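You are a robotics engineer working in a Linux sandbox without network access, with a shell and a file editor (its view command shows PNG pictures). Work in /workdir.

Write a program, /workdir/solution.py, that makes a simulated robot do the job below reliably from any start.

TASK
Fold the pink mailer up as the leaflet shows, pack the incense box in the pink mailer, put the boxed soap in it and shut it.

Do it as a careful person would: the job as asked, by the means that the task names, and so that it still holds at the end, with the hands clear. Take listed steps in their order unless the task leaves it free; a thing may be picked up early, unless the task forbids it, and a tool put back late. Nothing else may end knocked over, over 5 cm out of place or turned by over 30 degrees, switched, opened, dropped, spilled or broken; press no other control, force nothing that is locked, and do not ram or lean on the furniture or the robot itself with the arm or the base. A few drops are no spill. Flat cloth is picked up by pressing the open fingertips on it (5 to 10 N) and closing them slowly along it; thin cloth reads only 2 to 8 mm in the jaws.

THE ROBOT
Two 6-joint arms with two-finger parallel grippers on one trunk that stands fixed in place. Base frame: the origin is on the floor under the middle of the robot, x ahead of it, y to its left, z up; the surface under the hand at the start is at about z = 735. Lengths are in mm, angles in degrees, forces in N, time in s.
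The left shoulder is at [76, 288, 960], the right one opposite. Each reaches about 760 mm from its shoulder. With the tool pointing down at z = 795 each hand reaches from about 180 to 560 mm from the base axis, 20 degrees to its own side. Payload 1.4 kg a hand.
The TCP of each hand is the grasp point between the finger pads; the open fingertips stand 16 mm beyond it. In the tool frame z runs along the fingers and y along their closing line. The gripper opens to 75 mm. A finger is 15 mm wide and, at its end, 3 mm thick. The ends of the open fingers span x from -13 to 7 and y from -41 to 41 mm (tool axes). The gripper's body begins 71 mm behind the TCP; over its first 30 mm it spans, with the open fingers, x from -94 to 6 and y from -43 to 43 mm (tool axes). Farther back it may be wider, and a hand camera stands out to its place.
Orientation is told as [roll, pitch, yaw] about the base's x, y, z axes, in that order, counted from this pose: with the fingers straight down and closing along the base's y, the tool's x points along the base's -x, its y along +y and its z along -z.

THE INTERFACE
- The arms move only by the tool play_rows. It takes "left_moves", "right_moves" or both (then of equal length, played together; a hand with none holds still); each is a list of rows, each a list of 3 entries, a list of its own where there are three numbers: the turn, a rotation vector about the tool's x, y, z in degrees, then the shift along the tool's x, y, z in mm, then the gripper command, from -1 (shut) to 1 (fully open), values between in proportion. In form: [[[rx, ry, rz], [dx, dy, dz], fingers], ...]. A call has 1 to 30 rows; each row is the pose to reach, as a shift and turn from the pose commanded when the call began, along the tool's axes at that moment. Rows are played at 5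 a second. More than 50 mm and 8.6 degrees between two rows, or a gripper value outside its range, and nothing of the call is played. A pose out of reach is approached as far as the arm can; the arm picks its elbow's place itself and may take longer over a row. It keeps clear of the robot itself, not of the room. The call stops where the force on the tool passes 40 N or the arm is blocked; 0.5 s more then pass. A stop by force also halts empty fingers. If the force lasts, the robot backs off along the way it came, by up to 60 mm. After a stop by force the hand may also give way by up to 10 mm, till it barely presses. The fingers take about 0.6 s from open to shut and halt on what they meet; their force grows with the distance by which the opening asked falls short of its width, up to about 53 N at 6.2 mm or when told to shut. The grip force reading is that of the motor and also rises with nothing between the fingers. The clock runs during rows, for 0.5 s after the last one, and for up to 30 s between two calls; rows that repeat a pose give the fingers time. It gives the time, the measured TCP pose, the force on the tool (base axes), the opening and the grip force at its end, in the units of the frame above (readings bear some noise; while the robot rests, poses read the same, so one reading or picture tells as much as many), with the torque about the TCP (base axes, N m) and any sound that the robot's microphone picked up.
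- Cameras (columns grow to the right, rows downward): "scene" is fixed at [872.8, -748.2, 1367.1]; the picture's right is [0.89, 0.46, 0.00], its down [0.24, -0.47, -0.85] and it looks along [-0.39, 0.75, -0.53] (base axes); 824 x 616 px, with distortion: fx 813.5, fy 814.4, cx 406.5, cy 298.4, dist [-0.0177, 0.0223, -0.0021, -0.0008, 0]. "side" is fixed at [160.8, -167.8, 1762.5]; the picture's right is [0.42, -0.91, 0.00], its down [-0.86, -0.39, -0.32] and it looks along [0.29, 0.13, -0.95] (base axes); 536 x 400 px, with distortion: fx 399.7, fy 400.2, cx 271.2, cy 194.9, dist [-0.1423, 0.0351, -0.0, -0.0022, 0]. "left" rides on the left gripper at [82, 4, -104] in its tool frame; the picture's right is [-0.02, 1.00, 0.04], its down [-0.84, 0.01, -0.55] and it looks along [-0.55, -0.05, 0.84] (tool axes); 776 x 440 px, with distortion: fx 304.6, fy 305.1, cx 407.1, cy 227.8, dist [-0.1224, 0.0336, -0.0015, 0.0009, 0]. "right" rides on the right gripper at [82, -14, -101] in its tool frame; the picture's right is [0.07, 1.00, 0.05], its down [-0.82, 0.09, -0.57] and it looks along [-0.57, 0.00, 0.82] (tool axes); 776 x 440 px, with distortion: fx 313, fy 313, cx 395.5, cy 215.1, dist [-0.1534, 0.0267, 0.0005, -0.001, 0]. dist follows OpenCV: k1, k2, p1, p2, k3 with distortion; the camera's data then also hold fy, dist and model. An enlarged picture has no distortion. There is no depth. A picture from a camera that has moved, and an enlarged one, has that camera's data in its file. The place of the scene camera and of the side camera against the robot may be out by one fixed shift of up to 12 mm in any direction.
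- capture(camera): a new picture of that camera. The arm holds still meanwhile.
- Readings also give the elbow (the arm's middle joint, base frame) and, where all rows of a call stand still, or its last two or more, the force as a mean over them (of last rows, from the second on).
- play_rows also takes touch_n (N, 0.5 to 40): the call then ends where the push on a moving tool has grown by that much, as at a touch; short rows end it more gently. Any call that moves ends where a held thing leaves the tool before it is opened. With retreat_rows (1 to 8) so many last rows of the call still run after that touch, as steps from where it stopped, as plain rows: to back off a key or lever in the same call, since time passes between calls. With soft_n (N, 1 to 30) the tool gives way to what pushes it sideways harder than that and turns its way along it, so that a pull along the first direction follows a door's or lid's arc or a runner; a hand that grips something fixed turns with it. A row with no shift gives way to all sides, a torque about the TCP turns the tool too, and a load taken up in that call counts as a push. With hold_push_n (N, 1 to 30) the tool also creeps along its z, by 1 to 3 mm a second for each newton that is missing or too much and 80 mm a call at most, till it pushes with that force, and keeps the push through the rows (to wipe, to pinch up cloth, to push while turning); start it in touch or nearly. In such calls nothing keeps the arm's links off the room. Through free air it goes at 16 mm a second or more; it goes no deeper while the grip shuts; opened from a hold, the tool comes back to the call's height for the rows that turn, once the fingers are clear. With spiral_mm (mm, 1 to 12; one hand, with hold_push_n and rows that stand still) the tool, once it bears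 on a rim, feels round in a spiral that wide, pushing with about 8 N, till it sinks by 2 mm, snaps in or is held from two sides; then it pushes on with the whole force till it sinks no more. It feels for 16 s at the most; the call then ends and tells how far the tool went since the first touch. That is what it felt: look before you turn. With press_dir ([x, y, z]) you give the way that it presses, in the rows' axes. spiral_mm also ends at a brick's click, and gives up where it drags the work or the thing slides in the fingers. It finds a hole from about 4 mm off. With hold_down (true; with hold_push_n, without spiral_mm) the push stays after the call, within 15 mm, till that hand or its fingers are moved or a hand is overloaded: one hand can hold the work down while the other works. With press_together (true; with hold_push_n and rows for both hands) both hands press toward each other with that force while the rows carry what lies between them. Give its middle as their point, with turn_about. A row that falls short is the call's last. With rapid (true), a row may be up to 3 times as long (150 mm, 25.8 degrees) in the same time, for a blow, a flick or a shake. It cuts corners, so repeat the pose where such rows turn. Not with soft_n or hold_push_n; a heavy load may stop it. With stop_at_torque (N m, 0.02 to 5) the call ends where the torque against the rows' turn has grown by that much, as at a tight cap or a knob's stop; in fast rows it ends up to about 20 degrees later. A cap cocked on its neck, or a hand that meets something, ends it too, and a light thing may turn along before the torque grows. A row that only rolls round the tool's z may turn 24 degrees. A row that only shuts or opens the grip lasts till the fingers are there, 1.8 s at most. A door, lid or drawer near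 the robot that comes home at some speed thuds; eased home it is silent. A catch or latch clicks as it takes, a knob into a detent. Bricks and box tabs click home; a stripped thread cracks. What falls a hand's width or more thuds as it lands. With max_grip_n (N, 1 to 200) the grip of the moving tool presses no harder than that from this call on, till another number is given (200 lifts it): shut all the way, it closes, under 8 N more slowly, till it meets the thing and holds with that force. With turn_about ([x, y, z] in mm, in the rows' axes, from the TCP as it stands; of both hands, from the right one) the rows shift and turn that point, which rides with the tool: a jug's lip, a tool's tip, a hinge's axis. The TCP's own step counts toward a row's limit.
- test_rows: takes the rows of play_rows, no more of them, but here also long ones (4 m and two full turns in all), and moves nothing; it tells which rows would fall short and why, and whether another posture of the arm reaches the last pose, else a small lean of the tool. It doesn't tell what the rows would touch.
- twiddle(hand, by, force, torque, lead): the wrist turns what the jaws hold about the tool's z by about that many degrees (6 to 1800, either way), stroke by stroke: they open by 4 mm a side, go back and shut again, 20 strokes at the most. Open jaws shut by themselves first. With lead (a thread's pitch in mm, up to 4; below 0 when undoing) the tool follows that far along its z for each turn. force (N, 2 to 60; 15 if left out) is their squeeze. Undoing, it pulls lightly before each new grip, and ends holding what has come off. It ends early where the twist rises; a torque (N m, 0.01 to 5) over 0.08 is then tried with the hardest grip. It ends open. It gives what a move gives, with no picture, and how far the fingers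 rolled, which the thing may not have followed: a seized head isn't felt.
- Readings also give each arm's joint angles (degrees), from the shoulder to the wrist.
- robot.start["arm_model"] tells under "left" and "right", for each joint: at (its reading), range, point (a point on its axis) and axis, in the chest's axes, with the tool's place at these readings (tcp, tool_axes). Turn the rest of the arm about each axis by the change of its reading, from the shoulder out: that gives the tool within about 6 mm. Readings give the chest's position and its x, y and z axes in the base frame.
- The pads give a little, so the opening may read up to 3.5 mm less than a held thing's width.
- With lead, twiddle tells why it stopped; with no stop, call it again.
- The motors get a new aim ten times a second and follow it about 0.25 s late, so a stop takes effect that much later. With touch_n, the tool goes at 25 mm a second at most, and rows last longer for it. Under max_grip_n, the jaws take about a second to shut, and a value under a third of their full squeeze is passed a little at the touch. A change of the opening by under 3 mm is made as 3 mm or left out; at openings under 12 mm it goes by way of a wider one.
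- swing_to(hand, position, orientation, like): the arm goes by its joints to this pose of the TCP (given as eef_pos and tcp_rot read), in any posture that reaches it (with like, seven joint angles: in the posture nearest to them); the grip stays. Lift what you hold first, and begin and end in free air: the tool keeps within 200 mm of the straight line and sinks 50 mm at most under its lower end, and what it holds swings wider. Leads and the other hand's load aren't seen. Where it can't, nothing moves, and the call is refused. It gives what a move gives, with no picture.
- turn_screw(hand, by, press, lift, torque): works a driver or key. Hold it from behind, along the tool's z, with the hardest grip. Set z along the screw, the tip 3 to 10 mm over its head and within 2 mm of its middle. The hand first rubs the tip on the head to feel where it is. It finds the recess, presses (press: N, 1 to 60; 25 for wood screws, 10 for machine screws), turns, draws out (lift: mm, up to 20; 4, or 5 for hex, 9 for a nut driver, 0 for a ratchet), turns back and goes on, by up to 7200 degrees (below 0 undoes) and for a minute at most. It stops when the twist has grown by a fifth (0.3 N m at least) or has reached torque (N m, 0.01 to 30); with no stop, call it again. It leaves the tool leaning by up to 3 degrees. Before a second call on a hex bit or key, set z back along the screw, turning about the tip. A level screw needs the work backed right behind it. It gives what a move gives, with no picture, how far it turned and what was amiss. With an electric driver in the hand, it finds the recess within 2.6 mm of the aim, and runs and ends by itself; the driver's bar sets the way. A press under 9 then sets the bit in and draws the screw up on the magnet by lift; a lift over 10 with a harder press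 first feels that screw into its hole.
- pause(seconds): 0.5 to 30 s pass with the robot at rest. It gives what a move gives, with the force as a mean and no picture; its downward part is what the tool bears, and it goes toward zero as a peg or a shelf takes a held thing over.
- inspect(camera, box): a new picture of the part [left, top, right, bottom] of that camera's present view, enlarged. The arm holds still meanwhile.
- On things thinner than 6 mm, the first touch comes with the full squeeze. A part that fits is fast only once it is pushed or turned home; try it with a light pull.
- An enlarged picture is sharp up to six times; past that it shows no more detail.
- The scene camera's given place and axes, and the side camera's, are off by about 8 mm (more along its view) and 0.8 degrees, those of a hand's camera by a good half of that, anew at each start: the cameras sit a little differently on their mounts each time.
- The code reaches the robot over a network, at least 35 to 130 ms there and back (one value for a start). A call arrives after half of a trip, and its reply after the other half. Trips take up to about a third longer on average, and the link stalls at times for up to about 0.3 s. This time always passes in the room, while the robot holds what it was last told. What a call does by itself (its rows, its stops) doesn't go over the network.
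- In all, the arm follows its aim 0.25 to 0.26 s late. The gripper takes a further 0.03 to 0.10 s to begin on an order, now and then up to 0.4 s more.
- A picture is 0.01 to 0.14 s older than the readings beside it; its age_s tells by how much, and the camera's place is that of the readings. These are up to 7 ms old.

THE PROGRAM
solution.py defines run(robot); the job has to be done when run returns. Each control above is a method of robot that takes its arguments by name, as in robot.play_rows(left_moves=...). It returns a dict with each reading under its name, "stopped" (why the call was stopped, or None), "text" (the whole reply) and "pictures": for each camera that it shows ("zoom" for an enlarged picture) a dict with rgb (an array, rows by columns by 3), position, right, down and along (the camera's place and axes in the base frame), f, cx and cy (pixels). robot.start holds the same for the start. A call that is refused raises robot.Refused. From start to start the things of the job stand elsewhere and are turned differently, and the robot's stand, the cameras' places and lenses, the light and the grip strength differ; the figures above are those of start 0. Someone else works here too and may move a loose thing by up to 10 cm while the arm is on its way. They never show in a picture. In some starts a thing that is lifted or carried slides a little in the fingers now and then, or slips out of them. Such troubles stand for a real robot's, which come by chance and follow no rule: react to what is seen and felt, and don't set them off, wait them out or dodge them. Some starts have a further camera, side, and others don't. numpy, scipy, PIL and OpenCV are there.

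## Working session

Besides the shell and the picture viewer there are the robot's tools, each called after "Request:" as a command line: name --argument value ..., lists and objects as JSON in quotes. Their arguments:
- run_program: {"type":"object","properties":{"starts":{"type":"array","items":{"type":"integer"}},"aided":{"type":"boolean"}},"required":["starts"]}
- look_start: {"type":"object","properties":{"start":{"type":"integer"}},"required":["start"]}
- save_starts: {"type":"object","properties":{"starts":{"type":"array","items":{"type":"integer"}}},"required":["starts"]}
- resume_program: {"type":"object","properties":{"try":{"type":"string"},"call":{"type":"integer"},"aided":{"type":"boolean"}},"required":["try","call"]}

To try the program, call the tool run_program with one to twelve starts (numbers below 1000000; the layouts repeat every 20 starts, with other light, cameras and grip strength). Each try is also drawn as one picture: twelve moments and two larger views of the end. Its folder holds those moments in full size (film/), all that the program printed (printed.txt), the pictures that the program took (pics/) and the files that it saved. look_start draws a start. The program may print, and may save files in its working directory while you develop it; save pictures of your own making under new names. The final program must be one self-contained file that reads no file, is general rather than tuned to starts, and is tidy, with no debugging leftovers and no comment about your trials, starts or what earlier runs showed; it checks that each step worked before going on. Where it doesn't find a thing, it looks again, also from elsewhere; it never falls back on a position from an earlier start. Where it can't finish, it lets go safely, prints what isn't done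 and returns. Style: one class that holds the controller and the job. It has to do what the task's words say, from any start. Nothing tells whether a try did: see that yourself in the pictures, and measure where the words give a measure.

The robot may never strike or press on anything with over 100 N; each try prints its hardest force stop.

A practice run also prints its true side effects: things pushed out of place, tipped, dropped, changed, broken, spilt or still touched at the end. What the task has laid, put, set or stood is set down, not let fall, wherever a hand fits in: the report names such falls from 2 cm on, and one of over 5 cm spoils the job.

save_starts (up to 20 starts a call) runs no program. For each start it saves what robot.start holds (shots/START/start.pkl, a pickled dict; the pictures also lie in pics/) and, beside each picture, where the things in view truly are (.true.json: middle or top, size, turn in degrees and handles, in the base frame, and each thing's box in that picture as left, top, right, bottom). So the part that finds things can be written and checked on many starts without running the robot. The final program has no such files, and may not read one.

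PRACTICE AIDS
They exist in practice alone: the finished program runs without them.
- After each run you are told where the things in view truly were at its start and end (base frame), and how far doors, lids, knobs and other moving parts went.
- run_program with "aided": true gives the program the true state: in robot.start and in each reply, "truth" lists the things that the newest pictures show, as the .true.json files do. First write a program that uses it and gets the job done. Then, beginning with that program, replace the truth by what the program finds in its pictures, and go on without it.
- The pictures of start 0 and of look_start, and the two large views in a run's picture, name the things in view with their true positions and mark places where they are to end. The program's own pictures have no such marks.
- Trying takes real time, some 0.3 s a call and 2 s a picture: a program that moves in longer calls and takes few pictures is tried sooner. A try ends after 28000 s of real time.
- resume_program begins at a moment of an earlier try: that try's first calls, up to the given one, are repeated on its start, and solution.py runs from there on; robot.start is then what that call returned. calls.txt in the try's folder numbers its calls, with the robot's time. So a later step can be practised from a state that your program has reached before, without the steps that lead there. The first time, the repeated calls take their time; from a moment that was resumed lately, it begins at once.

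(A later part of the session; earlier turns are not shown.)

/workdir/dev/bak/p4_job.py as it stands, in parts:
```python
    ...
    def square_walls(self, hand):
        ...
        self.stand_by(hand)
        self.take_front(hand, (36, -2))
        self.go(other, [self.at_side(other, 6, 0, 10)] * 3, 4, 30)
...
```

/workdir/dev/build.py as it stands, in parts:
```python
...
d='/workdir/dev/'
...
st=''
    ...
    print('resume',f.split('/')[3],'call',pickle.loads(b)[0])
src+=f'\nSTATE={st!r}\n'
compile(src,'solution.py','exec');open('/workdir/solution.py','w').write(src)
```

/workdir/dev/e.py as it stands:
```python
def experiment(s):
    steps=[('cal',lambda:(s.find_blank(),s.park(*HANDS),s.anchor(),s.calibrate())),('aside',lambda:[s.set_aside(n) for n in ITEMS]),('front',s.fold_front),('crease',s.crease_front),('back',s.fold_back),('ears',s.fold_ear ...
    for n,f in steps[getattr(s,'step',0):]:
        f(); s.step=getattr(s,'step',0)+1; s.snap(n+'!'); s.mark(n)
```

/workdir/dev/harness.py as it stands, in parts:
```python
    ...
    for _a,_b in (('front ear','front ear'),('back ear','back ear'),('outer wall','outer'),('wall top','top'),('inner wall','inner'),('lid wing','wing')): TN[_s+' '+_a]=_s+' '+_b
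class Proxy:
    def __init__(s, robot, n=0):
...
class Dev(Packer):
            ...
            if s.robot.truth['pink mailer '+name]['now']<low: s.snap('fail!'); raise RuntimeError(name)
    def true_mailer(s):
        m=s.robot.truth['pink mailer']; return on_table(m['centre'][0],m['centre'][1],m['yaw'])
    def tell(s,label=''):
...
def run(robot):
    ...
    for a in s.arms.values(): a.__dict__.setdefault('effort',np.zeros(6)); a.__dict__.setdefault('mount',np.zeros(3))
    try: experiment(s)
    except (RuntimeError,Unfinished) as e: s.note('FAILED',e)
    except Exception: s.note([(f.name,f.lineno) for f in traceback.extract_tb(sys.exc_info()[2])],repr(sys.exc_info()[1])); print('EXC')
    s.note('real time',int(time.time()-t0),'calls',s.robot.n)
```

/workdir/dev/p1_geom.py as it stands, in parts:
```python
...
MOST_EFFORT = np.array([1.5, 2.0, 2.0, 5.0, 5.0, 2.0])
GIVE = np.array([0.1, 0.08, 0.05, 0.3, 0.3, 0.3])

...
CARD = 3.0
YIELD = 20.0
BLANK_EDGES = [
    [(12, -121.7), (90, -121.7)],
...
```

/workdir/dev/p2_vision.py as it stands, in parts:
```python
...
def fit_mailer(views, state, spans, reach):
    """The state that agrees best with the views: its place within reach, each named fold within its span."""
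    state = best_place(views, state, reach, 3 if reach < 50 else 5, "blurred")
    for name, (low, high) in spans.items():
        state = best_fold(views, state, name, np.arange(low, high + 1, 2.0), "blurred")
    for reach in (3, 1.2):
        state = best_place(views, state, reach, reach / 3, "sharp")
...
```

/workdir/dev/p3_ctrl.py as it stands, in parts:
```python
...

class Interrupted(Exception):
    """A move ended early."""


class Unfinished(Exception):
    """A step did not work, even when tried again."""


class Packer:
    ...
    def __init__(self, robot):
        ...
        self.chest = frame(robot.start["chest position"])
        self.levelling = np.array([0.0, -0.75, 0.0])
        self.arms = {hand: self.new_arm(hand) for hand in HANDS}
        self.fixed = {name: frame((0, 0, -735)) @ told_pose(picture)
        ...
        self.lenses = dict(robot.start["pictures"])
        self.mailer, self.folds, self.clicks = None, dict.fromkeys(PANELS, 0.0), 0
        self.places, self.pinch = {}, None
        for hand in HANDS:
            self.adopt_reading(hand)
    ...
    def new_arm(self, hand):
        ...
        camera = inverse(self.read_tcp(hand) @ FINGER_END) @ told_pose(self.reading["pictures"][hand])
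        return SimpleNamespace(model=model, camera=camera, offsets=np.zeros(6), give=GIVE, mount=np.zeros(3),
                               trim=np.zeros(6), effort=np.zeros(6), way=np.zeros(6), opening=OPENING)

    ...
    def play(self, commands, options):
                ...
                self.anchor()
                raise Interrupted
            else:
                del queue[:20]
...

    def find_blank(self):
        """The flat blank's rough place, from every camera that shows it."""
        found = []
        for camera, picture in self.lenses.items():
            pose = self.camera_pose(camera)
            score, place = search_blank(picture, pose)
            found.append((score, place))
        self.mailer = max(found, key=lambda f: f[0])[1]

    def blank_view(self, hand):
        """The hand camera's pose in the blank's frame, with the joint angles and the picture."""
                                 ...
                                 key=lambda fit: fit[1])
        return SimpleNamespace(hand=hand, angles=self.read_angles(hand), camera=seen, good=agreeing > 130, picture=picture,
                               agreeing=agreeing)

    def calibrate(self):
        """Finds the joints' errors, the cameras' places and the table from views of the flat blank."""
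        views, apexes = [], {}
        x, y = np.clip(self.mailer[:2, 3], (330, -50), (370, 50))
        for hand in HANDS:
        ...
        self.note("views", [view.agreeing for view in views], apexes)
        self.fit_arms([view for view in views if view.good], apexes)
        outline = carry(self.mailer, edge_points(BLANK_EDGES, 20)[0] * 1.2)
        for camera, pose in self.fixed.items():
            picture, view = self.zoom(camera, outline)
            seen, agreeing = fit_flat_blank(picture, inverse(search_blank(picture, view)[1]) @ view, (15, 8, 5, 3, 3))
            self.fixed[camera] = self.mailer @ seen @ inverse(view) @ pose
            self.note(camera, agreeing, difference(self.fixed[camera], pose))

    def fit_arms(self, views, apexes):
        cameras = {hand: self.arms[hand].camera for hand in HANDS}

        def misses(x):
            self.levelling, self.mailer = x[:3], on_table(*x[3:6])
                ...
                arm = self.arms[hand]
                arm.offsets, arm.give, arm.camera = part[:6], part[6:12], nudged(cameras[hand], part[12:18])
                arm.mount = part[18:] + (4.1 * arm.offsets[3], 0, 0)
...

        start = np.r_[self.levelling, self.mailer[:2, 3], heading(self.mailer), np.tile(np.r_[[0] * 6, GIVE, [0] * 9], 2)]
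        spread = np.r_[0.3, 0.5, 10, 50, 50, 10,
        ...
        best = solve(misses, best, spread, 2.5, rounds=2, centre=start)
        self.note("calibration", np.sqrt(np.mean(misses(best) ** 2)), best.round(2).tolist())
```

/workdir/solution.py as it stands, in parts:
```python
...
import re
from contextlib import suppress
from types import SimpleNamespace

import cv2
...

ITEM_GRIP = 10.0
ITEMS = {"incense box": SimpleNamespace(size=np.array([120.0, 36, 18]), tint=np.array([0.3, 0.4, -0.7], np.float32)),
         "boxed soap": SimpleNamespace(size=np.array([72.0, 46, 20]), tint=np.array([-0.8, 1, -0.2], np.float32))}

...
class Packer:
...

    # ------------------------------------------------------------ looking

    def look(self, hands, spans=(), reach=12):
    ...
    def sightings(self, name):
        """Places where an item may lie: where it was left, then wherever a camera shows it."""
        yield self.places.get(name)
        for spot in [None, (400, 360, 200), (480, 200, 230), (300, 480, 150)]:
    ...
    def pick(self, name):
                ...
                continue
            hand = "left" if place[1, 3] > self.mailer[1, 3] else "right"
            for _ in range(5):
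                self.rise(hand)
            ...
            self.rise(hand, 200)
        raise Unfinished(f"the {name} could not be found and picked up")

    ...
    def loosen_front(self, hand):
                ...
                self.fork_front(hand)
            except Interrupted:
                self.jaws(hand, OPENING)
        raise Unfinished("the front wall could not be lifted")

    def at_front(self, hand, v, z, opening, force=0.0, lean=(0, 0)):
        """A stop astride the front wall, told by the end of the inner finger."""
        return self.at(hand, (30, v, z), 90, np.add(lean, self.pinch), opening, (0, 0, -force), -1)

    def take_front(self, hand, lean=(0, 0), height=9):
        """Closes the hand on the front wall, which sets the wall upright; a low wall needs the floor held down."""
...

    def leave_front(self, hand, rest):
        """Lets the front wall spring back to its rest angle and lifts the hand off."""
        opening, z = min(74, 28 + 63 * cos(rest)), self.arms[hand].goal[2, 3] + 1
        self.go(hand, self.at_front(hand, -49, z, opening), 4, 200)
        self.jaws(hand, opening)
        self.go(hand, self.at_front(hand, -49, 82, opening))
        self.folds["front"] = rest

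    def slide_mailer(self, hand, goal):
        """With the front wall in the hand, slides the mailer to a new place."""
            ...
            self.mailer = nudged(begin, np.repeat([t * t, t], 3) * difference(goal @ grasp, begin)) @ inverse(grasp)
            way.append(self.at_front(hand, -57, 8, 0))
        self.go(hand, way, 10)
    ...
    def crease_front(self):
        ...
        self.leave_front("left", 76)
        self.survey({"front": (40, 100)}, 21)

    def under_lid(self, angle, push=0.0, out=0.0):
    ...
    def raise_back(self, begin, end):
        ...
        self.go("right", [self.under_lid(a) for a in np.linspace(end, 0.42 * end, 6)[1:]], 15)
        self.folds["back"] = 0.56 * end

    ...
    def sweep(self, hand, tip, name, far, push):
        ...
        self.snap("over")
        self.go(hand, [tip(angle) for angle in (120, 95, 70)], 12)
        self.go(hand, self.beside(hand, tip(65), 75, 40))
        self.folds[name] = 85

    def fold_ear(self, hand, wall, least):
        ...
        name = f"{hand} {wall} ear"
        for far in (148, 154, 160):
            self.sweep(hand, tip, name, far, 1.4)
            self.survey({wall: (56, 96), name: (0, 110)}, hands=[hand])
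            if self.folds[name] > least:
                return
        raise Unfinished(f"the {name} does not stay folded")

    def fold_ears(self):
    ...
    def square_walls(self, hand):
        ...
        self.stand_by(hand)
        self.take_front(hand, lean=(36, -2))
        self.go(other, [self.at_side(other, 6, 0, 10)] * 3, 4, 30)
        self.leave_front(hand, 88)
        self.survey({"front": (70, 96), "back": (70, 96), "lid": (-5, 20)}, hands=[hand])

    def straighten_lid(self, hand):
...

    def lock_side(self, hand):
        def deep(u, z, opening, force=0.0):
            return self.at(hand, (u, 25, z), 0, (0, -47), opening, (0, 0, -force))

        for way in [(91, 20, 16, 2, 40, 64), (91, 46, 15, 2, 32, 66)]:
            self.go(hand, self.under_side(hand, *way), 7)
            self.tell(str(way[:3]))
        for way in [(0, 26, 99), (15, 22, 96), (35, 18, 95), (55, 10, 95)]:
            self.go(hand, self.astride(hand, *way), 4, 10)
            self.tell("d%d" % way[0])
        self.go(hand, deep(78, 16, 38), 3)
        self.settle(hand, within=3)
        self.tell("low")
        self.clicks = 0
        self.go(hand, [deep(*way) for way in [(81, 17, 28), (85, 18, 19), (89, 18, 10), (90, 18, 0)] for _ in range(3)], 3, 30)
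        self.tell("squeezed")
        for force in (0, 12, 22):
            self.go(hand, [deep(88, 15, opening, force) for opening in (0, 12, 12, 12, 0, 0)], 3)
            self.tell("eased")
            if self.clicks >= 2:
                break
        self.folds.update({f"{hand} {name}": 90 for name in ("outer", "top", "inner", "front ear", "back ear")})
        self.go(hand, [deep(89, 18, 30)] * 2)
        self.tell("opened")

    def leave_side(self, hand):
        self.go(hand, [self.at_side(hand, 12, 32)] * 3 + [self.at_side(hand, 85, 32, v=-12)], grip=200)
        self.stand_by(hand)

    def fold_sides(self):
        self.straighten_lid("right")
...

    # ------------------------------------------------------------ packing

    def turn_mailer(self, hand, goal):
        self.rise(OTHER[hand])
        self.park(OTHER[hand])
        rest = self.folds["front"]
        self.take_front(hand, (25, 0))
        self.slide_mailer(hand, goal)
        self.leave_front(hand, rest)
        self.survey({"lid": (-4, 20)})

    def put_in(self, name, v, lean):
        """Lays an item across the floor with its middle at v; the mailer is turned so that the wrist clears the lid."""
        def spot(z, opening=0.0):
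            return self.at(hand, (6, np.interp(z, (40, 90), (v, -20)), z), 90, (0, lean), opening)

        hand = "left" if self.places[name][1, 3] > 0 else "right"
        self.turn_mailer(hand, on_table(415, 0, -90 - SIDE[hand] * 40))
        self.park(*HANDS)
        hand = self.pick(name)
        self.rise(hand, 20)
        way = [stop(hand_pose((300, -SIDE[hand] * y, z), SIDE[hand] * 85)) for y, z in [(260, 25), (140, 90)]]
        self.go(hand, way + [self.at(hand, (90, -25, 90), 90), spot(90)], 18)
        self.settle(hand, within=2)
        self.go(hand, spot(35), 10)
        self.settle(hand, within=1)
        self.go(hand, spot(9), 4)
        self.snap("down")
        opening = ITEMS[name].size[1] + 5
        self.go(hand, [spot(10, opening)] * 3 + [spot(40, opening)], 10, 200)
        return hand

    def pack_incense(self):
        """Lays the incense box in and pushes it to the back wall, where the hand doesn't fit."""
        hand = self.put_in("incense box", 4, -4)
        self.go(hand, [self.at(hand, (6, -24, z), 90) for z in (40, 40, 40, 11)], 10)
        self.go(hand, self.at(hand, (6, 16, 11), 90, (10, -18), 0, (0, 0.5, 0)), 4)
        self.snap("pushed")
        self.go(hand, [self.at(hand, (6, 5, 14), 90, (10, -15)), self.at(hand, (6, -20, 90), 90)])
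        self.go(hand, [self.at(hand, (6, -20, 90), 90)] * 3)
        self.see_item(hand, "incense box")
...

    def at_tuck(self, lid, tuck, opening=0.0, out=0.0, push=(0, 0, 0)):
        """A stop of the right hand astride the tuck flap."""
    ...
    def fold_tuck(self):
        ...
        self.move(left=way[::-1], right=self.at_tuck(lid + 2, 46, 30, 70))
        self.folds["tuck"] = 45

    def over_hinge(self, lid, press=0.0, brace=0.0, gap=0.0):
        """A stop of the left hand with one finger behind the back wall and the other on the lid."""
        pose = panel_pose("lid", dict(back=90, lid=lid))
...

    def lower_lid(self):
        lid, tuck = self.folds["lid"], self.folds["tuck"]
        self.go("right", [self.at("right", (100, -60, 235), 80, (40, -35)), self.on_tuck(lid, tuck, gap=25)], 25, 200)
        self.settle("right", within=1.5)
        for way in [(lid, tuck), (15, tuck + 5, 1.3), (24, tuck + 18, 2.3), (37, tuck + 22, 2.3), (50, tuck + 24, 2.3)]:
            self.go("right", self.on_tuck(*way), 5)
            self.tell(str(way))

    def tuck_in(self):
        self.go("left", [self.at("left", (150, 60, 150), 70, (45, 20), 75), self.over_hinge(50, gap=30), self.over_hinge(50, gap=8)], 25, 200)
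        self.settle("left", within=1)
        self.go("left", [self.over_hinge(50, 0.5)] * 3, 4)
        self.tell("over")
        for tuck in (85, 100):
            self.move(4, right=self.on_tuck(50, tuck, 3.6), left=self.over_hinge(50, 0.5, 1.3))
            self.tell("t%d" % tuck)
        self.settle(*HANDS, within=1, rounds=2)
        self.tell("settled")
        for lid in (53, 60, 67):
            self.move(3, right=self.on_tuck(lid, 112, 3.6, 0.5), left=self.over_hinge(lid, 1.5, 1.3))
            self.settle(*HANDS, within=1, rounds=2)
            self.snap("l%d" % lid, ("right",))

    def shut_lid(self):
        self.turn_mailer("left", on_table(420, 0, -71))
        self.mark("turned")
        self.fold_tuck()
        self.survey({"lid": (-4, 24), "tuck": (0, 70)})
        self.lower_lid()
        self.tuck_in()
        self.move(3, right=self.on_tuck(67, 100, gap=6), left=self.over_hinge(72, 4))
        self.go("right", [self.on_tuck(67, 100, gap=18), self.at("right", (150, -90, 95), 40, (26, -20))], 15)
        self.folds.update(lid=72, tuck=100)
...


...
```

```bash
cd /workdir && mkdir -p dev/old065 && cp dev/p[1-4]*.py dev/harness.py dev/old065/ && cat > /tmp/edit1.py <<'EOF'
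exec(open('dev/ed_util.py').read())
# ---- controller
C.sub('''class Interrupted(Exception):
    """A move ended early."""


class Unfinished(Exception):
    """A step did not work, even when tried again."""
''','''def require(condition, trouble):
    if not condition:
        raise RuntimeError(trouble)
''')
C.sub('''                raise Interrupted
''','''                raise RuntimeError(why or "a pose is out of reach")
''')
C.sub('''        self.levelling = np.array([0.0, -0.75, 0.0])
''','''        self.levelling = LEVELLING
''')
G.sub('''GIVE = np''','''LEVELLING = np.array([0.0, -0.75, 0.0])
GIVE = np''')
G.sub('''YIELD = 20.0
''','''SET = 0.56
''')
C.sub('''        self.mailer, self.folds, self.clicks = None, dict.fromkeys(PANELS, 0.0), 0
        self.places, self.pinch = {}, None
''','''        self.mailer, self.folds, self.clicks = on_table(400, 0, -90), dict.fromkeys(PANELS, 0.0), 0
        self.places, self.carriers = {}, {}
        self.pinch_lean, self.pinch_height = (0, 0), 9
''')
C.sub('''SimpleNamespace(model=model, camera=camera, offsets=np.zeros(6), give=GIVE, mount=np.zeros(3),
''','''SimpleNamespace(model=model, bracket=camera, camera=camera, offsets=np.zeros(6), give=GIVE, mount=np.zeros(3),
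''')
C.func('find_blank','''
    def find_blank(self):
        """The flat blank's rough place, from the camera that shows it best."""
        self.move(45, 200, **{hand: stop(hand_pose((330, -s * 170, 200), s * 20, (0, -s * 20)), OPENING) for hand, s in SIDE.items()})
        self.anchor()
        found = [search_blank(self.capture(camera), self.camera_pose(camera)) for camera in (*HANDS, *self.fixed)]
        self.note("blank", [(round(float(a), 2), np.r_[b[:2, 3], heading(b)]) for a, b in found])
        self.mailer = max(found, key=lambda result: result[0])[1]
        self.park(*HANDS)
''')
C.sub('''        views, apexes = [], {}
''','''        self.find_blank()
        views, apexes = [], {}
''')
C.sub('''        self.fit_arms([view for view in views if view.good], apexes)
        outline = carry(self.mailer, edge_points(BLANK_EDGES, 20)[0] * 1.2)
        for camera, pose in self.fixed.items():
            picture, view = self.zoom(camera, outline)
            seen, agreeing = fit_flat_blank(picture, inverse(search_blank(picture, view)[1]) @ view, (15, 8, 5, 3, 3))
            self.fixed[camera] = self.mailer @ seen @ inverse(view) @ pose
            self.note(camera, agreeing, difference(self.fixed[camera], pose))
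''','''        views = [view for view in views if view.agreeing > 130]
        require(all(sum(view.hand == hand for view in views) >= 4 for hand in HANDS), "the flat mailer is not seen well")
        self.fit_arms(views, apexes)
        for camera in list(self.fixed):
            self.fit_camera(camera)

    def fit_camera(self, camera):
        """Corrects a fixed camera's pose; one that doesn't show the blank is not used any more."""
        picture, view = self.zoom(camera, carry(self.mailer, edge_points(BLANK_EDGES, 20)[0] * 1.2))
        seen, agreeing = fit_flat_blank(picture, inverse(search_blank(picture, view)[1]) @ view, (15, 8, 5, 3, 3))
        shift, twist = np.linalg.norm(difference(self.mailer @ seen, view).reshape(2, 3), axis=1)
        self.note(camera, agreeing, shift, twist)
        self.fixed[camera] = self.mailer @ seen @ inverse(view) @ self.fixed[camera]
        if agreeing < 100 or shift > 50 or twist > 4:
            del self.fixed[camera]
''')
C.sub('''camera=seen, good=agreeing > 130, picture=picture,
                               agreeing=agreeing)''','''camera=seen, picture=picture, agreeing=agreeing)''')
C.sub('''        cameras = {hand: self.arms[hand].camera for hand in HANDS}

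''','''        """Sets the arms' errors and the blank's place to what explains the views and the fingertips' pixels best."""
''')
C.sub('nudged(cameras[hand], part[12:18])','nudged(arm.bracket, part[12:18])')
C.sub('start = np.r_[self.levelling,','start = np.r_[LEVELLING,')
C.sub('''        self.note("calibration", np.sqrt(np.mean(misses(best) ** 2)), best.round(2).tolist())
''','''        self.note("calibration", np.sqrt(np.mean(misses(best) ** 2)), best.round(2).tolist())
        if np.mean(misses(best) ** 2) > 4:
            misses(start)
            raise RuntimeError("the views of the flat mailer disagree")
''')
V.sub('''    state = best_place(views, state, reach, 3 if reach < 50 else 5, "blurred")
    for name, (low, high) in spans.items():
        state = best_fold(views, state, name, np.arange(low, high + 1, 2.0), "blurred")
''','''    place = {key: state[key] for key in ("x", "y", "yaw")}
    for _ in range(3):
        before = state = best_place(views, {**state, **place}, reach, 3 if reach < 50 else 5, "blurred")
        for name, (low, high) in spans.items():
            state = best_fold(views, state, name, np.arange(low, high + 1, 2.0), "blurred")
        if all(abs(state[name] - before[name]) < 15 for name in spans):
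            break
''')
EOF
python3 /tmp/edit1.py && grep -h "^scene\|^side\|^calibration" runs/06[1-5]*/log.txt | cut -c1-70 | head -40; cat /tmp/q.py; cat dev/dry_extra.py 2>/dev/null
```

```text
calibration 1.63 [-0.13, -0.91, 7.81, 475.7, -150.93, 17.02, 0.14, 0.2
scene 414 [-4.4  7.6 11.   0.4 -0.9  0.1]
side 553 [ 0.4 -0.1  3.2  0.4 -0.2  0.2]
calibration 1.63 [-0.19, -0.99, 11.1, 334.08, -22.34, -51.72, 0.16, 0.
scene 268 [ 5.9 -2.5 16.  -0.8  0.1 -0.3]
side 546 [12.4  3.2 13.   0.1  0.6  0.1]
calibration 1.89 [-0.33, -1.52, 2.0, 397.02, 173.2, -175.33, -3.99, 0.
scene 325 [ 28.   13.8 -16.5  -0.3  -0.4   3.2]
side 552 [ 7.6 43.1 -1.2  0.1 -0.2  3.7]
calibration 1.58 [-0.02, -0.94, -2.5, 333.17, 33.76, -121.56, 0.3, -0.
scene 468 [  0.7   8.5 -10.3  -0.1   0.1   0.7]
side 526 [15.8 -2.1 -4.4  0.8  0.8 -0.6]
calibration 2.01 [-0.04, -0.87, -5.81, 383.79, 42.13, -84.54, 1.91, -0
scene 491 [ -5.3 -39.1  -3.2  -0.7  -0.9  -1.6]
side 543 [ 5.5 -3.3 -4.4 -0.2  0.8 -1.5]
calibration 0.66 [-0.16, -0.79, 8.74, 474.37, -150.42, 16.94, 0.12, -0
scene 403 [-6.6  8.3 11.   0.4 -0.8  0. ]
side 553 [-1.1  0.   3.1  0.4 -0.3  0.1]
calibration 0.66 [-0.25, -0.81, 11.97, 338.08, -21.61, -51.7, 0.05, 0.
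scene 268 [10.3 -1.9 16.3 -0.9  0.1 -0.2]
side 548 [17.2  3.5 13.   0.1  0.7  0.1]
calibration 0.64 [-0.05, -0.99, -3.87, 412.67, -46.95, -113.27, 0.26, 
scene 530 [-13.3  -0.  -16.7   0.   -0.2   0.3]
side 556 [ -4.  -11.5  -6.1   0.8   0.4   0.4]
calibration 0.72 [-0.46, -1.39, 4.0, 406.29, 151.73, -179.04, -0.18, 0
scene 338 [ -7.    2.5 -16.8  -0.3  -0.4  -0.5]
side 553 [-1.2  4.  -0.9  0.  -0.2 -0. ]
calibration 0.62 [0.23, -0.77, 6.77, 343.94, -72.22, -96.75, -0.28, -0
scene 366 [10.5 11.2  2.3 -0.   0.3  0. ]
side 526 [-2.1  0.1 -0.9 -0.1  0.3 -0.2]
calibration 0.82 [-0.07, -0.92, -0.21, 331.62, 33.46, -121.64, 0.46, 0
scene 472 [ -0.8   7.5 -10.3  -0.1   0.1   0.6]
side 529 [14.2 -2.3 -4.6  0.8  0.8 -0.7]
calibration 0.61 [-0.14, -0.81, 8.61, 474.98, -150.99, 16.92, 0.11, 0.
scene 409 [-6.2  7.5 10.9  0.4 -0.9  0. ]
side 553 [-0.   0.3  3.3  0.4 -0.2  0.1]
calibration 0.78 [-0.18, -0.87, 12.35, 337.84, -21.57, -51.65, -0.04, 
scene 271 [10.5 -2.1 16.3 -0.9  0.1 -0.2]
side 549 [16.7  4.1 13.2  0.1  0.6  0.2]
calibration 0.64 [0.01, -0.85, -4.04, 412.54, -47.25, -113.27, 0.27, 0
exec(open('/workdir/dev/lib.py').read())
import sys
for run in sorted(glob.glob('/workdir/runs/'+sys.argv[1]+'*')):
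    o=[]
    for f in sorted(glob.glob(run+'/look*.pkl')):
        d=lookload(f);sc=agreement(d['views'],d['fit']);o.append('%s:%d'%(f[-6:-4],100*sc.sum()/np.count_nonzero(sc)))
    print(run[-11:],' '.join(o))
```

```bash
cd /workdir && python3 - <<'EOF'
import glob,re,numpy as np
GIVE = np.array([0.1, 0.08, 0.05, 0.3, 0.3, 0.3])
spread = np.r_[0.3, 0.5, 10, 50, 50, 10,np.tile(np.repeat([0.5, 2.5, 0.06, 0.25, 4.5, 0.5, 3.0], 3), 2)]
for f in sorted(glob.glob('runs/06[2-5]*/log.txt')):
    for l in open(f):
        if l.startswith('calibration'):
            b=np.array(eval(l.split(' ',2)[2]))
            if len(b)!=48: continue
            st=np.r_[0,-.75,0,b[3:6],np.tile(np.r_[[0]*6,GIVE,[0]*9],2)]
            z=np.abs((b-st)/spread);print(f[5:18],z.max().round(1),z.argmax(),np.sqrt((z**2).mean()).round(2))
EOF
```

```text
063_start1/lo 1.4 41 0.47
063_start13/l 1.3 32 0.57
063_start14/l 1.5 20 0.52
063_start18/l 2.1 30 0.76
063_start5/lo 1.4 37 0.52
063_start8/lo 2.3 39 0.73
064_start1/lo 1.4 41 0.49
064_start13/l 1.2 32 0.53
064_start14/l 1.5 20 0.53
064_start18/l 2.1 30 0.75
065_start13/l 1.2 32 0.53
065_start14/l 1.5 20 0.56
065_start22/l 1.4 11 0.63
065_start27/l 1.4 30 0.49
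```

```bash
cd /workdir && cat > /tmp/edit2.py <<'EOF'
exec(open('dev/ed_util.py').read())
C.sub('''        if np.mean(misses(best) ** 2) > 4:
''','''        if np.mean(misses(best) ** 2) > 3 or np.any(np.abs(best - start) > 4.5 * spread):
''')
J.sub('''    # ------------------------------------------------------------ looking
''','''    def back_off(self):
        """Lets go of the mailer and draws the hands out along their fingers, the upper one first."""
        for hand in sorted(HANDS, key=lambda hand: -self.arms[hand].goal[2, 3]):
            goal, opening = self.arms[hand].goal, min(OPENING, self.width(hand) + 26) if self.width(hand) > 1 else 0
            with suppress(RuntimeError, self.robot.Refused):
                self.go(hand, [stop(goal, opening)] * 4 + [stop(goal @ frame((0, 0, -80)))], 12, 200)
                self.rise(hand)

    # ------------------------------------------------------------ looking
''')
J.sub('yield self.places.get(name)','yield self.places.pop(name, None)')
J.sub('''            hand = "left" if place[1, 3] > self.mailer[1, 3] else "right"
''','''            hand = self.carriers.get(name, "left" if place[1, 3] > self.mailer[1, 3] else "right")
''')
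J.sub('''raise Unfinished(f"the {name} could not be found and picked up")''','''raise RuntimeError(f"the {name} could not be found and picked up")''')
J.func('set_aside','''
    def lay_aside(self, hand, name):
        """Sets the held item down at the hand's side of the table."""
        s, goal = SIDE[hand], frame((0, 0, 8)) @ self.arms[hand].goal
        taken = any(s * place[1, 3] < 0 for place in self.places.values())
        place = on_table(390 + 100 * taken, -s * 425, s * 60 if s * heading(goal @ frame(axes=DOWN)) > 0 else 0)
        self.go(hand, [stop(goal)] + [self.at_item(hand, place, z, 0) for z in (goal[2, 3], 15)], 15)
        self.go(hand, self.at_item(hand, place, 6, 0), 4)
        arrived = self.holds(hand, name)
        self.tell("aside")
        self.jaws(hand, OPENING)
        self.rise(hand)
        require(arrived, f"the {name} slipped out of the hand")
        self.places[name], self.carriers[name] = place, hand

    def set_aside(self, name):
        """Moves an item out of the room that the folding needs, keeping it just above the table."""
        self.lay_aside(self.pick(name), name)
''')
J.sub('except Interrupted:','except RuntimeError:')
J.sub('raise Unfinished("the front wall could not be lifted")','raise RuntimeError("the front wall could not be lifted")')
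J.sub('np.add(lean, self.pinch)','np.add(lean, self.pinch_lean)')
J.func('take_front','''
    def astride_front(self, hand, angle, room):
        """A stop with the front wall, at an angle, between the inner finger's end and the outer finger."""
        height = self.pinch_height
        return self.at_front(hand, -56 + room / 7 - height * cos(angle), height * sin(angle) + 2 * cos(angle),
                             min(74, room + (63 - height) * cos(angle)))

    def take_front(self, hand, lean=(0, 0), height=9):
        """Closes the hand on the front wall, which sets the wall upright."""
        self.pinch_lean, self.pinch_height = lean, height
        angle = self.folds["front"]
        if angle < 42:
            self.draw_up_front(hand)
        else:
            self.approach(hand, self.astride_front(hand, angle, 28), 82, 1.0)
            self.go(hand, [self.astride_front(hand, a, 8) for a in np.linspace(angle, 90, 3 + int(abs(90 - angle) / 4))], 2.5, 30)
        self.go(hand, self.astride_front(hand, 90, 8), 2)
        self.jaws(hand, 0, 30)
        self.tell("pinched")
        require(1 < self.width(hand) < 5 and abs(self.lag(hand)[2]) < 10, "the front wall could not be pinched")
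        self.folds["front"] = 90

    def draw_up_front(self, hand):
        """Closes the jaws on a low front wall, with the inner finger holding the floor down."""
        self.approach(hand, self.at_front(hand, -52, 18, 74), 82, 1.0)
        self.go(hand, [self.at_front(hand, -53, 7, 74), self.at_front(hand, -53, 4, 74, 17)], 4)
        for _ in range(10):
            if self.width(hand) < 24:
                break
            point = self.at_front(hand, -54, 4, self.width(hand) - 10, 17)
            point.opening -= 4
            self.go(hand, point, 2.5, 20)
''')
J.func('leave_front','''
    def leave_front(self, hand, rest):
        """Lets the front wall spring back to its rest angle and lifts the hand off."""
        opening, z = min(74, 26 + 63 * cos(rest)), self.arms[hand].goal[2, 3] + 1
        self.go(hand, self.at_front(hand, -50, z, opening), 4, 200)
        self.jaws(hand, opening)
        self.go(hand, self.at_front(hand, -50, 82, opening))
        self.folds["front"] = rest
''')
J.sub('way.append(self.at_front(hand, -57, 8, 0))','way.append(self.at_front(hand, -57, self.pinch_height - 1, 0))')
J.func('fold_front','''
    def front_hand(self, goal):
        """The hand that reaches the front wall best, both as the mailer lies and at a goal."""
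        return "right" if wrapped(heading(self.mailer) + 90) + 1.5 * (heading(goal) + 90) < 0 else "left"

    def raise_front(self):
        """Gets the front wall up and slides the blank by it to the middle, the lid away from the robot."""
        self.centre_blank()
        goal = on_table(350, 0, -90)
        hand = self.front_hand(goal)
        self.park(OTHER[hand])
        self.loosen_front(hand)
        self.take_front(hand)
        self.slide_mailer(hand, goal)
        self.leave_front(hand, 48)
        self.survey({"front": (0, 80)}, 21)
        require(self.folds["front"] > 35 and self.lies_at(goal, 20), "the mailer did not follow the hand")

    def lies_at(self, goal, within):
        return np.all(np.abs(difference(goal, self.mailer)) < np.repeat([within, within / 2], 3))
''')
J.sub('''        self.survey({"front": (40, 100)}, 21)
''','''        self.survey({"front": (30, 100)}, 21)
        require(self.folds["front"] > 70, "the front wall does not stay up")
''')
J.sub('self.folds["back"] = 0.56 * end','self.folds["back"] = SET * end')
J.func('fold_back','''
    def lift_back(self):
        """The left hand tips the blank up by its front wall, so that the right one gets under the lid."""
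        def tipped(share):
            return self.at_front("left", -59, 8 + 63 * share, 0, 0, (14 * share, -6 - 16 * share))

        self.place_mailer(on_table(355, 0, -90), 20)
        self.stand_by("right")
        self.take_front("left", (20, 0))
        self.approach("right", self.under_lid(9, out=90), within=1)
        self.go("left", tipped(1), 5)
        self.snap("tipped")
        require(self.width("left") > 1, "the mailer slipped out of the hand")
        self.go("right", self.under_lid(9), 8)
        self.settle("right", within=1.5)
        self.snap("under", ["right"])
        self.go("left", tipped(0), 5)
        self.leave_front("left", 72)
        self.tell("resting")
        self.hold("left", 40, 0, 70, (18, -16), 18)
        self.tell("held")
        self.raise_back(9, 80)

    def fold_back(self):
        """Raises the back wall, then bends it far inwards with the blank held by a side."""
        if self.folds["back"] < 30:
            self.lift_back()
        else:
            self.approach("right", self.under_lid(self.folds["back"] - 14, out=110), 200)
            self.go("right", self.under_lid(self.folds["back"] - 14), 15)
        self.hold("left", 150, -15, 0, (35, 0))
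        self.raise_back(self.folds["back"] - 12, 137)
        self.go("right", self.under_lid(57, out=110))
        self.survey({"back": (0, 100), "front": (50, 90), "lid": (-5, 20)}, 21)
        require(self.folds["back"] > 66, "the back wall does not stay up")
''')
J.sub('''        self.go(hand, [tip(angle) for angle in (120, 95, 70)], 12)
        self.go(hand, self.beside(hand, tip(65), 75, 40))
        self.folds[name] = 85
''','''        self.go(hand, [tip(share * far) for share in (0.8, 0.62, 0.45)], 12)
        self.go(hand, self.beside(hand, tip(0.42 * far), 75, 40))
        self.folds[name] = SET * far
''')
J.sub('''        for far in (148, 154, 160):
            self.sweep(hand, tip, name, far, 1.4)
            self.survey({wall: (56, 96), name: (0, 110)}, hands=[hand])
            if self.folds[name] > least:
                return
        raise Unfinished(f"the {name} does not stay folded")
''','''        for far in (148, 154, 160):
            if self.folds[name] < least:
                self.sweep(hand, tip, name, far, 1.4)
                self.survey({wall: (56, 96), name: (0, 110)}, hands=[hand])
        require(self.folds[name] >= least - 3, f"the {name} does not stay folded")
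''')
J.func('fold_ears','''
    def fold_left_ears(self):
        self.stand_by("left")
        self.take_front("right", (36, 0))
        self.slide_mailer("right", on_table(415, 0, -90))
        self.survey({"back": (60, 96)}, 15, ["left"])
        for wall in ("back", "front"):
            self.fold_ear("left", wall, 77)
        self.leave_front("right", 78)
        self.survey({"front": (56, 96), "back": (56, 96)})
''')
J.sub('self.take_front(hand, lean=(36, -2))','self.take_front(hand, (36, -2))')
J.sub('''        self.survey({"front": (70, 96), "back": (70, 96), "lid": (-5, 20)}, hands=[hand])
''','''        self.survey({"front": (60, 96), "back": (60, 96), "lid": (-5, 20)}, hands=[hand])
        require(min(self.folds["front"], self.folds["back"]) > 81, "the front and back walls do not stand upright")
''')
J.func('lock_side','''
    def lock_side(self, hand):
        """Rolls the side's end over the ears and squeezes the two walls together till both tabs have clicked."""
        def deep(u, z, opening, force=0.0):
            return self.at(hand, (u, 25, z), 0, (0, -47), opening, (0, 0, -force))

        for way in [(91, 20, 16, 2, 40, 64), (91, 46, 15, 2, 32, 66)]:
            self.go(hand, self.under_side(hand, *way), 7)
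            self.tell(str(way[:3]))
        rolling = [self.astride(hand, *way) for way in [(0, 26, 99), (15, 22, 96), (35, 18, 95), (55, 10, 95)]]
        for point in rolling:
            self.go(hand, point, 4, 10)
            self.tell("rolling")
        self.clicks = 0
        for _ in range(3):
            self.go(hand, deep(78, 16, 38), 3)
            self.settle(hand, within=3)
            self.tell("low")
            self.go(hand, [deep(*way) for way in [(81, 17, 28), (85, 18, 19), (89, 18, 10), (90, 18, 0)] for _ in range(3)], 3, 30)
            self.tell("squeezed")
            for force in (0, 12, 22):
                self.go(hand, [deep(88, 15, opening, force) for opening in (0, 12, 12, 12, 0, 0)], 3)
                self.tell("eased")
                if self.clicks >= 2:
                    self.folds.update({f"{hand} {name}": 90 for name in ("outer", "top", "inner", "front ear", "back ear")})
                    self.go(hand, [deep(89, 18, 30)] * 2)
                    return
        self.go(hand, [deep(78, 16, 38)] + rolling[::-1], 4)
        raise RuntimeError(f"the {hand} side's tabs did not click")
''')
J.func('fold_sides','''
    def fold_right_side(self):
        """Ends with both hands still on the mailer, to keep its walls upright for the other side."""
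        self.square_walls("right")
        for wall in ("back", "front"):
            self.fold_ear("right", wall, 84)
        self.straighten_lid("right")
        self.stand_by("right")
        self.lift_side("right")
        self.lock_side("right")

    def fold_left_side(self):
        holding = self.arms["right"].goal[2, 3] < 40
        self.approach("right", self.at_side("right", 11, 30), 0 if holding else 110, 2)
        self.go("right", [self.at_side("right", 9, 0)] * 5, 4, 30)
        if holding:
            self.leave_side("left")
        self.survey(hands=["left"])
        self.stand_by("left")
        self.lift_side("left")
        self.lock_side("left")
        for hand in HANDS:
            self.leave_side(hand)
        self.folds.update(front=89, back=89)
        self.survey({"lid": (-4, 20)})
''')
s=J.s
s=s[:s.index('    # ------------------------------------------------------------ packing')]+'''    # ------------------------------------------------------------ packing

    def place_mailer(self, goal, within=10, height=9):
        """Slides the mailer to a place by its front wall, unless it lies there."""
        if not self.lies_at(goal, within):
            hand, rest = self.front_hand(goal), self.folds["front"]
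            self.rise(OTHER[hand])
            self.park(OTHER[hand])
            self.take_front(hand, (25, 0), height)
            self.slide_mailer(hand, goal)
            self.leave_front(hand, rest)
            self.survey({"lid": (-4, 20)})
            require(self.lies_at(goal, 25), "the mailer did not follow the hand")

    def over_floor(self, hand):
        return self.at(hand, (6, -20, 90), 90)

    def lies_inside(self, hand, name):
        self.approach(hand, self.over_floor(hand))
        place = self.see_item(hand, name)
        return place is not None and np.all(np.abs(carry(inverse(self.mailer), place[:3, 3])[:2]) < (60, 48))

    def put_in(self, hand, name, v, lean):
        """Fetches an item and lays it across the floor with its middle at v."""
        def spot(z, opening=0.0):
            return self.at(hand, (6, v, z), 90, (0, lean), opening)

        def bring(way, speed):
            self.go(hand, way, speed)
            require(self.holds(hand, name), f"the {name} slipped out of the hand")

        self.park(*HANDS)
        self.pick(name)
        near, raised = (stop(hand_pose((300, -SIDE[hand] * y, z), SIDE[hand] * 85)) for y, z in [(260, 22), (140, 90)])
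        try:
            self.rise(hand, 20)
            bring(near, 18)
            self.look(HANDS)
            bring([raised, self.at(hand, (90, -25, 90), 90), self.over_floor(hand)], 18)
            bring(spot(35), 10)
            self.settle(hand, within=1)
            bring(spot(9), 4)
            self.snap("down")
            require(self.lag(hand)[2] < 25, f"the {name} does not go down to the floor")
        except RuntimeError:
            if self.holds(hand, name):
                self.rise(hand, 90)
                self.lay_aside(hand, name)
            raise
        opening = ITEMS[name].size[1] + 5
        self.go(hand, [spot(10, opening)] * 3 + [spot(40, opening)], 10, 200)

    def push_back(self, hand):
        """Pushes what lies on the floor towards the back wall, where the open hand doesn't fit."""
        self.go(hand, [self.at(hand, (6, -30, z), 90) for z in (40, 40, 40, 11)], 10)
        self.go(hand, self.at(hand, (6, 8, 11), 90, (10, -18), 0, (0, 0.5, 0)), 4)
        self.tell("pushed")
        self.go(hand, self.at(hand, (6, -2, 14), 90, (10, -15)))

    def pack(self, name):
        """Packs an item; the mailer is turned first, so that the wrist clears the lid."""
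        hand, first = self.carriers[name], name == "incense box"
        self.place_mailer(on_table(415, 0, -90 - SIDE[hand] * 40), height=PACKED_PINCH)
        if name in self.places or not self.lies_inside(hand, name):
            self.put_in(hand, name, *((4, -4) if first else (-17, 0)))
        if first:
            self.push_back(hand)
        self.go(hand, self.over_floor(hand))
        self.note("inside", self.lies_inside(hand, name), self.true_items())
        self.go(hand, self.at(hand, (100, -45, 100), 70))
        self.survey({"lid": (-4, 20)})

    # ------------------------------------------------------------ shutting

    def fold_wing(self, hand):
        """Folds a wing in; a short first sweep breaks its crease."""
        def tip(angle, push=0.0, gap=3.0):
            folds = dict(back=self.folds["back"], lid=self.folds["lid"] + 2 * push * cos(angle), wing=angle)
            return self.on_panel(hand, "wing", folds, (124, 176, -gap), -90, (38, np.interp(angle, (30, 100), (0, -17))),
                                 0, (0, 0, push))

        name = f"{hand} wing"
        if self.folds[name] >= 86:
            return
        self.place_mailer(on_table(415, 0, -90), height=PACKED_PINCH)
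        self.take_front(OTHER[hand], (36, 0), PACKED_PINCH)
        for more in (0, 0, 5, 10):
            if self.folds[name] < 86:
                self.sweep(hand, tip, name, more + (85 if self.folds[name] < 15 else 166), 2.2)
                self.survey({"lid": (-4, 20), name: (0, 110)}, hands=[hand])
        self.leave_front(OTHER[hand], 89)
        self.survey({"lid": (-4, 20)})
        require(self.folds[name] > 83, f"the {name} does not stay folded")

'''+s[s.index('    def at_tuck'):s.index('    def lower_lid')]+'''    def lower_lid(self):
        """Brings the lid half down with a fingertip on the tuck flap."""
        lid, tuck = self.folds["lid"], self.folds["tuck"]
        self.go("right", [self.at("right", (100, -60, 235), 80, (40, -35)), self.on_tuck(lid, tuck, gap=25)], 25, 200)
        self.settle("right", within=1.5)
        for lower, bend, push in [(0, 0, 0), (12, 5, 1.3), (21, 18, 2.3), (34, 22, 2.3), (60, 24, 2.3)]:
            self.go("right", self.on_tuck(min(lid + lower, max(lid, 50)), tuck + bend, push), 5)
            self.tell("lower")
        self.folds.update(lid=max(lid, 45), tuck=tuck + 33)
        self.look(["left"], {"lid": (-4, 94), "tuck": (0, 116)})
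        require(self.folds["lid"] > 36, "the lid does not come down")

    def tuck_in(self):
        """The left hand steadies the lid while the right one bends the tuck flap in behind the front wall."""
        half = max(self.folds["lid"], 50)
        self.go("left", [self.at("left", (150, 60, 150), 70, (45, 20), 75)] + [self.over_hinge(half, gap=gap) for gap in (30, 8)], 25, 200)
        self.settle("left", within=1)
        self.go("left", [self.over_hinge(half, 0.5)] * 3, 4)
        self.tell("over")
        for tuck in (85, 100):
            self.move(4, right=self.on_tuck(half, tuck, 3.6), left=self.over_hinge(half, 0.5, 1.3))
            self.tell("t%d" % tuck)
        self.settle(*HANDS, within=1, rounds=2)
        for lid in np.linspace(half + 3, 67, 3):
            self.move(3, right=self.on_tuck(lid, 112, 3.6, 0.5), left=self.over_hinge(lid, 1.5, 1.3))
            self.settle(*HANDS, within=1, rounds=2)
            self.snap("l%d" % lid, ("right",))
        self.move(3, right=self.on_tuck(67, 100, gap=6), left=self.over_hinge(72, 4))
        self.go("right", [self.on_tuck(67, 100, gap=18), self.at("right", (150, -90, 95), 40, (26, -20))], 15)

    def shut_lid(self):
        if self.folds["lid"] < 20:
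            for hand in HANDS:
                self.fold_wing(hand)
            self.place_mailer(on_table(420, 0, -71), height=PACKED_PINCH)
            if self.folds["tuck"] < 35:
                self.fold_tuck()
        self.lower_lid()
        self.tuck_in()
        self.go("left", [self.over_hinge(*way) for way in [(80, 4), (88, 5), (90, 10)]], 3)
        self.robot.pause(seconds=4)
        self.tell("pressed")
        self.rise("left", 150)
        self.robot.pause(seconds=3)
        self.folds.update(lid=90, tuck=90)
        self.survey({"lid": (-4, 94)})
        require(self.folds["lid"] > 85, "the lid does not stay shut")

    # ------------------------------------------------------------ the whole job

    def attempt(self, title, step, loose):
        """Does a step; after a failure it backs off, looks at the loose folds anew and tries again."""
        for again in range(4):
            try:
                if again:
                    self.back_off()
                    self.survey(dict.fromkeys(loose, (-4, 110)), 30)
                step()
                return True
            except (RuntimeError, self.robot.Refused) as trouble:
                print(f"{title}: {trouble}")
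                self.failed(title, trouble)
        return False

    def run(self):
        def sides(hand, *names):
            return ["front", "back", "lid"] + [f"{hand} {name}" for name in names]

        steps = [("finding the mailer", self.calibrate, []),
                 *((f"moving the {name} aside", partial(self.set_aside, name), []) for name in ITEMS),
                 ("raising the front wall", self.raise_front, ["front"]),
                 ("creasing the front wall", self.crease_front, ["front"]),
                 ("folding the back wall", self.fold_back, ["back", "front", "lid"]),
                 ("folding the left ears", self.fold_left_ears, sides("left", "back ear", "front ear")),
                 ("folding the right side", self.fold_right_side, sides("right", "outer", "top", "inner", "back ear", "front ear")),
                 ("folding the left side", self.fold_left_side, sides("left", "outer", "top", "inner")),
                 *((f"packing the {name}", partial(self.pack, name), ["lid"]) for name in ITEMS),
                 *((f"folding the {hand} wing", partial(self.fold_wing, hand), ["lid", f"{hand} wing"]) for hand in HANDS),
                 ("shutting the lid", self.shut_lid, ["lid", "tuck", "left wing", "right wing"])]
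        while steps and self.attempt(*steps[0]):
            del steps[0]
        if steps:
            self.back_off()
            print("Not done: " + ", ".join(title for title, *_ in steps))
        with suppress(RuntimeError, self.robot.Refused):
            self.park(*HANDS)
'''
open(J.p,'w').write(s);J.s=s
J.sub('''        self.folds["tuck"] = 45
''','''        self.folds["tuck"] = 45
        self.survey({"lid": (-4, 24), "tuck": (0, 70)})
        require(self.folds["tuck"] >= 35, "the tuck flap does not stay folded")
''')
V.sub('ITEM_GRIP = 10.0\n','ITEM_GRIP = 10.0\nPACKED_PINCH = 24.0\n')
G.sub('from contextlib import suppress\n','from contextlib import suppress\nfrom functools import partial\n')
H=F('harness.py')
H.sub('''    def true_mailer(s):
''','''    def true_items(s):
        T=s.robot.truth
        return [np.r_[carry(inverse(s.true_mailer()),T[n]['centre'])[:2],T[n]['centre'][2]-T['pink mailer']['centre'][2],wrapped(T[n]['yaw']-T['pink mailer']['yaw'],180)] for n in ITEMS if n in T]
    def failed(s,title,trouble):
        s.note('FAILED',title,'::',trouble,[(f.name,f.lineno) for f in traceback.extract_tb(sys.exc_info()[2])][1:5]); s.nfail=getattr(s,'nfail',0)+1
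        s.snap('fail!',('scene','side')); s.mark('fail%d'%s.nfail)
        if s.nfail>=MAXFAIL: raise KeyboardInterrupt
    def attempt(s,title,step,loose):
        s.k+=1
        if s.k<=getattr(s,'step',0): return True
        if s.k>LAST: raise KeyboardInterrupt
        if s.k==s.first and CK.startswith('fail'): s.back_off(); s.survey(dict.fromkeys(loose,(-4,110)),30)
        ok=Packer.attempt(s,title,step,loose)
        if ok:
            s.step=s.k; n='cal aside1 aside2 front crease back ears right left incense soap lwing rwing shut'.split()[s.k-1]
            s.snap(n+'!'); s.mark(n)
        return ok
    def true_mailer(s):
''')
H.sub('''    try: experiment(s)
    except (RuntimeError,Unfinished) as e: s.note('FAILED',e)
''','''    s.k=0; s.first=getattr(s,'step',0)+1; s.nfail=0
    try: experiment(s)
    except KeyboardInterrupt: s.note('ABORT')
    except RuntimeError as e: s.note('FAILED',e)
''')
H.sub('class Proxy:','MAXFAIL=6;LAST=99\nclass Proxy:')
B=F('build.py')
B.sub('''src+=f'\\nSTATE={st!r}\\n\'''','''src+=f'\\nCK={(sys.argv+[""]*3)[3]!r}\\nSTATE={st!r}\\n\'''')
open('dev/e.py','w').write('def experiment(s):\n    s.run()\n')
EOF
python3 /tmp/edit2.py && python3 dev/build.py e.py && python3 -m pyflakes solution.py 2>&1 | head; grep -n "Unfinished\|Interrupted\|self.pinch\b\|\.good" solution.py
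```

```text
python3.13: No module named pyflakes
```

```bash
cd /workdir && cat > dev/dry_extra.py <<'EOF'
def require(*a): pass
Dry.true_items=lambda s:0
Dry.see_item=lambda s,c,n:s.last_place
Dry.holds=lambda s,h,n:True
_sg=Packer.sightings
def _s(s,n):
    s.last_place=s.places[n]; return _sg(s,n)
Dry.sightings=_s
EOF
cat > dev/ed.py <<'EOF'
def experiment(s):
    s.carriers={n:'left' if p[1,3]>0 else 'right' for n,p in s.places.items()}
    s.crease_front();s.fold_back();s.fold_left_ears();s.fold_right_side();s.fold_left_side()
    for n in ITEMS: s.pack(n)
    s.shut_lid();s.back_off()
EOF
python3 dev/build.py ed.py 065_start22 front && time sh dev/d.sh 22 4
```

```text
resume 065_start22 call 181
approach:825<lift_back:1109 :: ik right -3 [-3. 96. 18. 43. 24. 13.] @0/1
raise_back:1095<lift_back:1121 :: R~tuck 3 f+ @0/1
raise_back:1095<lift_back:1121 :: R~tuck 1 f+ @0/1
raise_back:1098<lift_back:1121 :: R~tuck 1 f+ @0/5
raise_back:1095<fold_back:1131 :: R~tuck 1 f+ @0/1
raise_back:1095<fold_back:1131 :: R~tuck 1 f+ @0/1
raise_back:1095<fold_back:1131 :: R~tuck 2 f+ @0/1
raise_back:1098<fold_back:1131 :: R~tuck 1 f+ @3/5
square_walls:1193<fold_right_side:1282 :: R~right wing 2 f+ @1/2
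square_walls:1194<fold_right_side:1282 :: R~right wing 1 f+ @0/2
square_walls:1200<fold_right_side:1282 :: R~right wing 2 f+ @0/2
sweep:1144<fold_ear:1163 :: R~right wing 1 body @6/7
straighten_lid:1215<fold_right_side:1285 :: L~tuck 0 wrist @0/2 | L~lid 0 body @0/2 | R~right wing 2 f- @1/2
straighten_lid:1219<fold_right_side:1285 :: L~tuck 0 wrist @1/2 | R~right wing 2 f- @1/2 | L~left wing 0 f+ @1/2 | L~lid 0 body @1/2
lock_side:1257<fold_right_side:1288 :: R~right inner 1 f- @0/1 | R~right top 1 f- @0/1Traceback (most recent call last):
  File "/workdir/dev/dry.py", line 68, in <module>
    experiment(s);print('dry: rows',s.rows,'calls',s.calls)
    ~~~~~~~~~~^^^
  File "/workdir/solution.py", line 1643, in experiment
    s.crease_front();s.fold_back();s.fold_left_ears();s.fold_right_side();s.fold_left_side()
                                                      ~~~~~~~~~~~~~~~~~^^
  File "/workdir/solution.py", line 1288, in fold_right_side
    self.lock_side("right")
    ~~~~~~~~~~~~~~^^^^^^^^^
  File "/workdir/solution.py", line 1274, in lock_side
    raise RuntimeError(f"the {hand} side's tabs did not click")
RuntimeError: the right side's tabs did not click

real	0m13.174s
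user	0m13.289s
sys	0m0.052s
```

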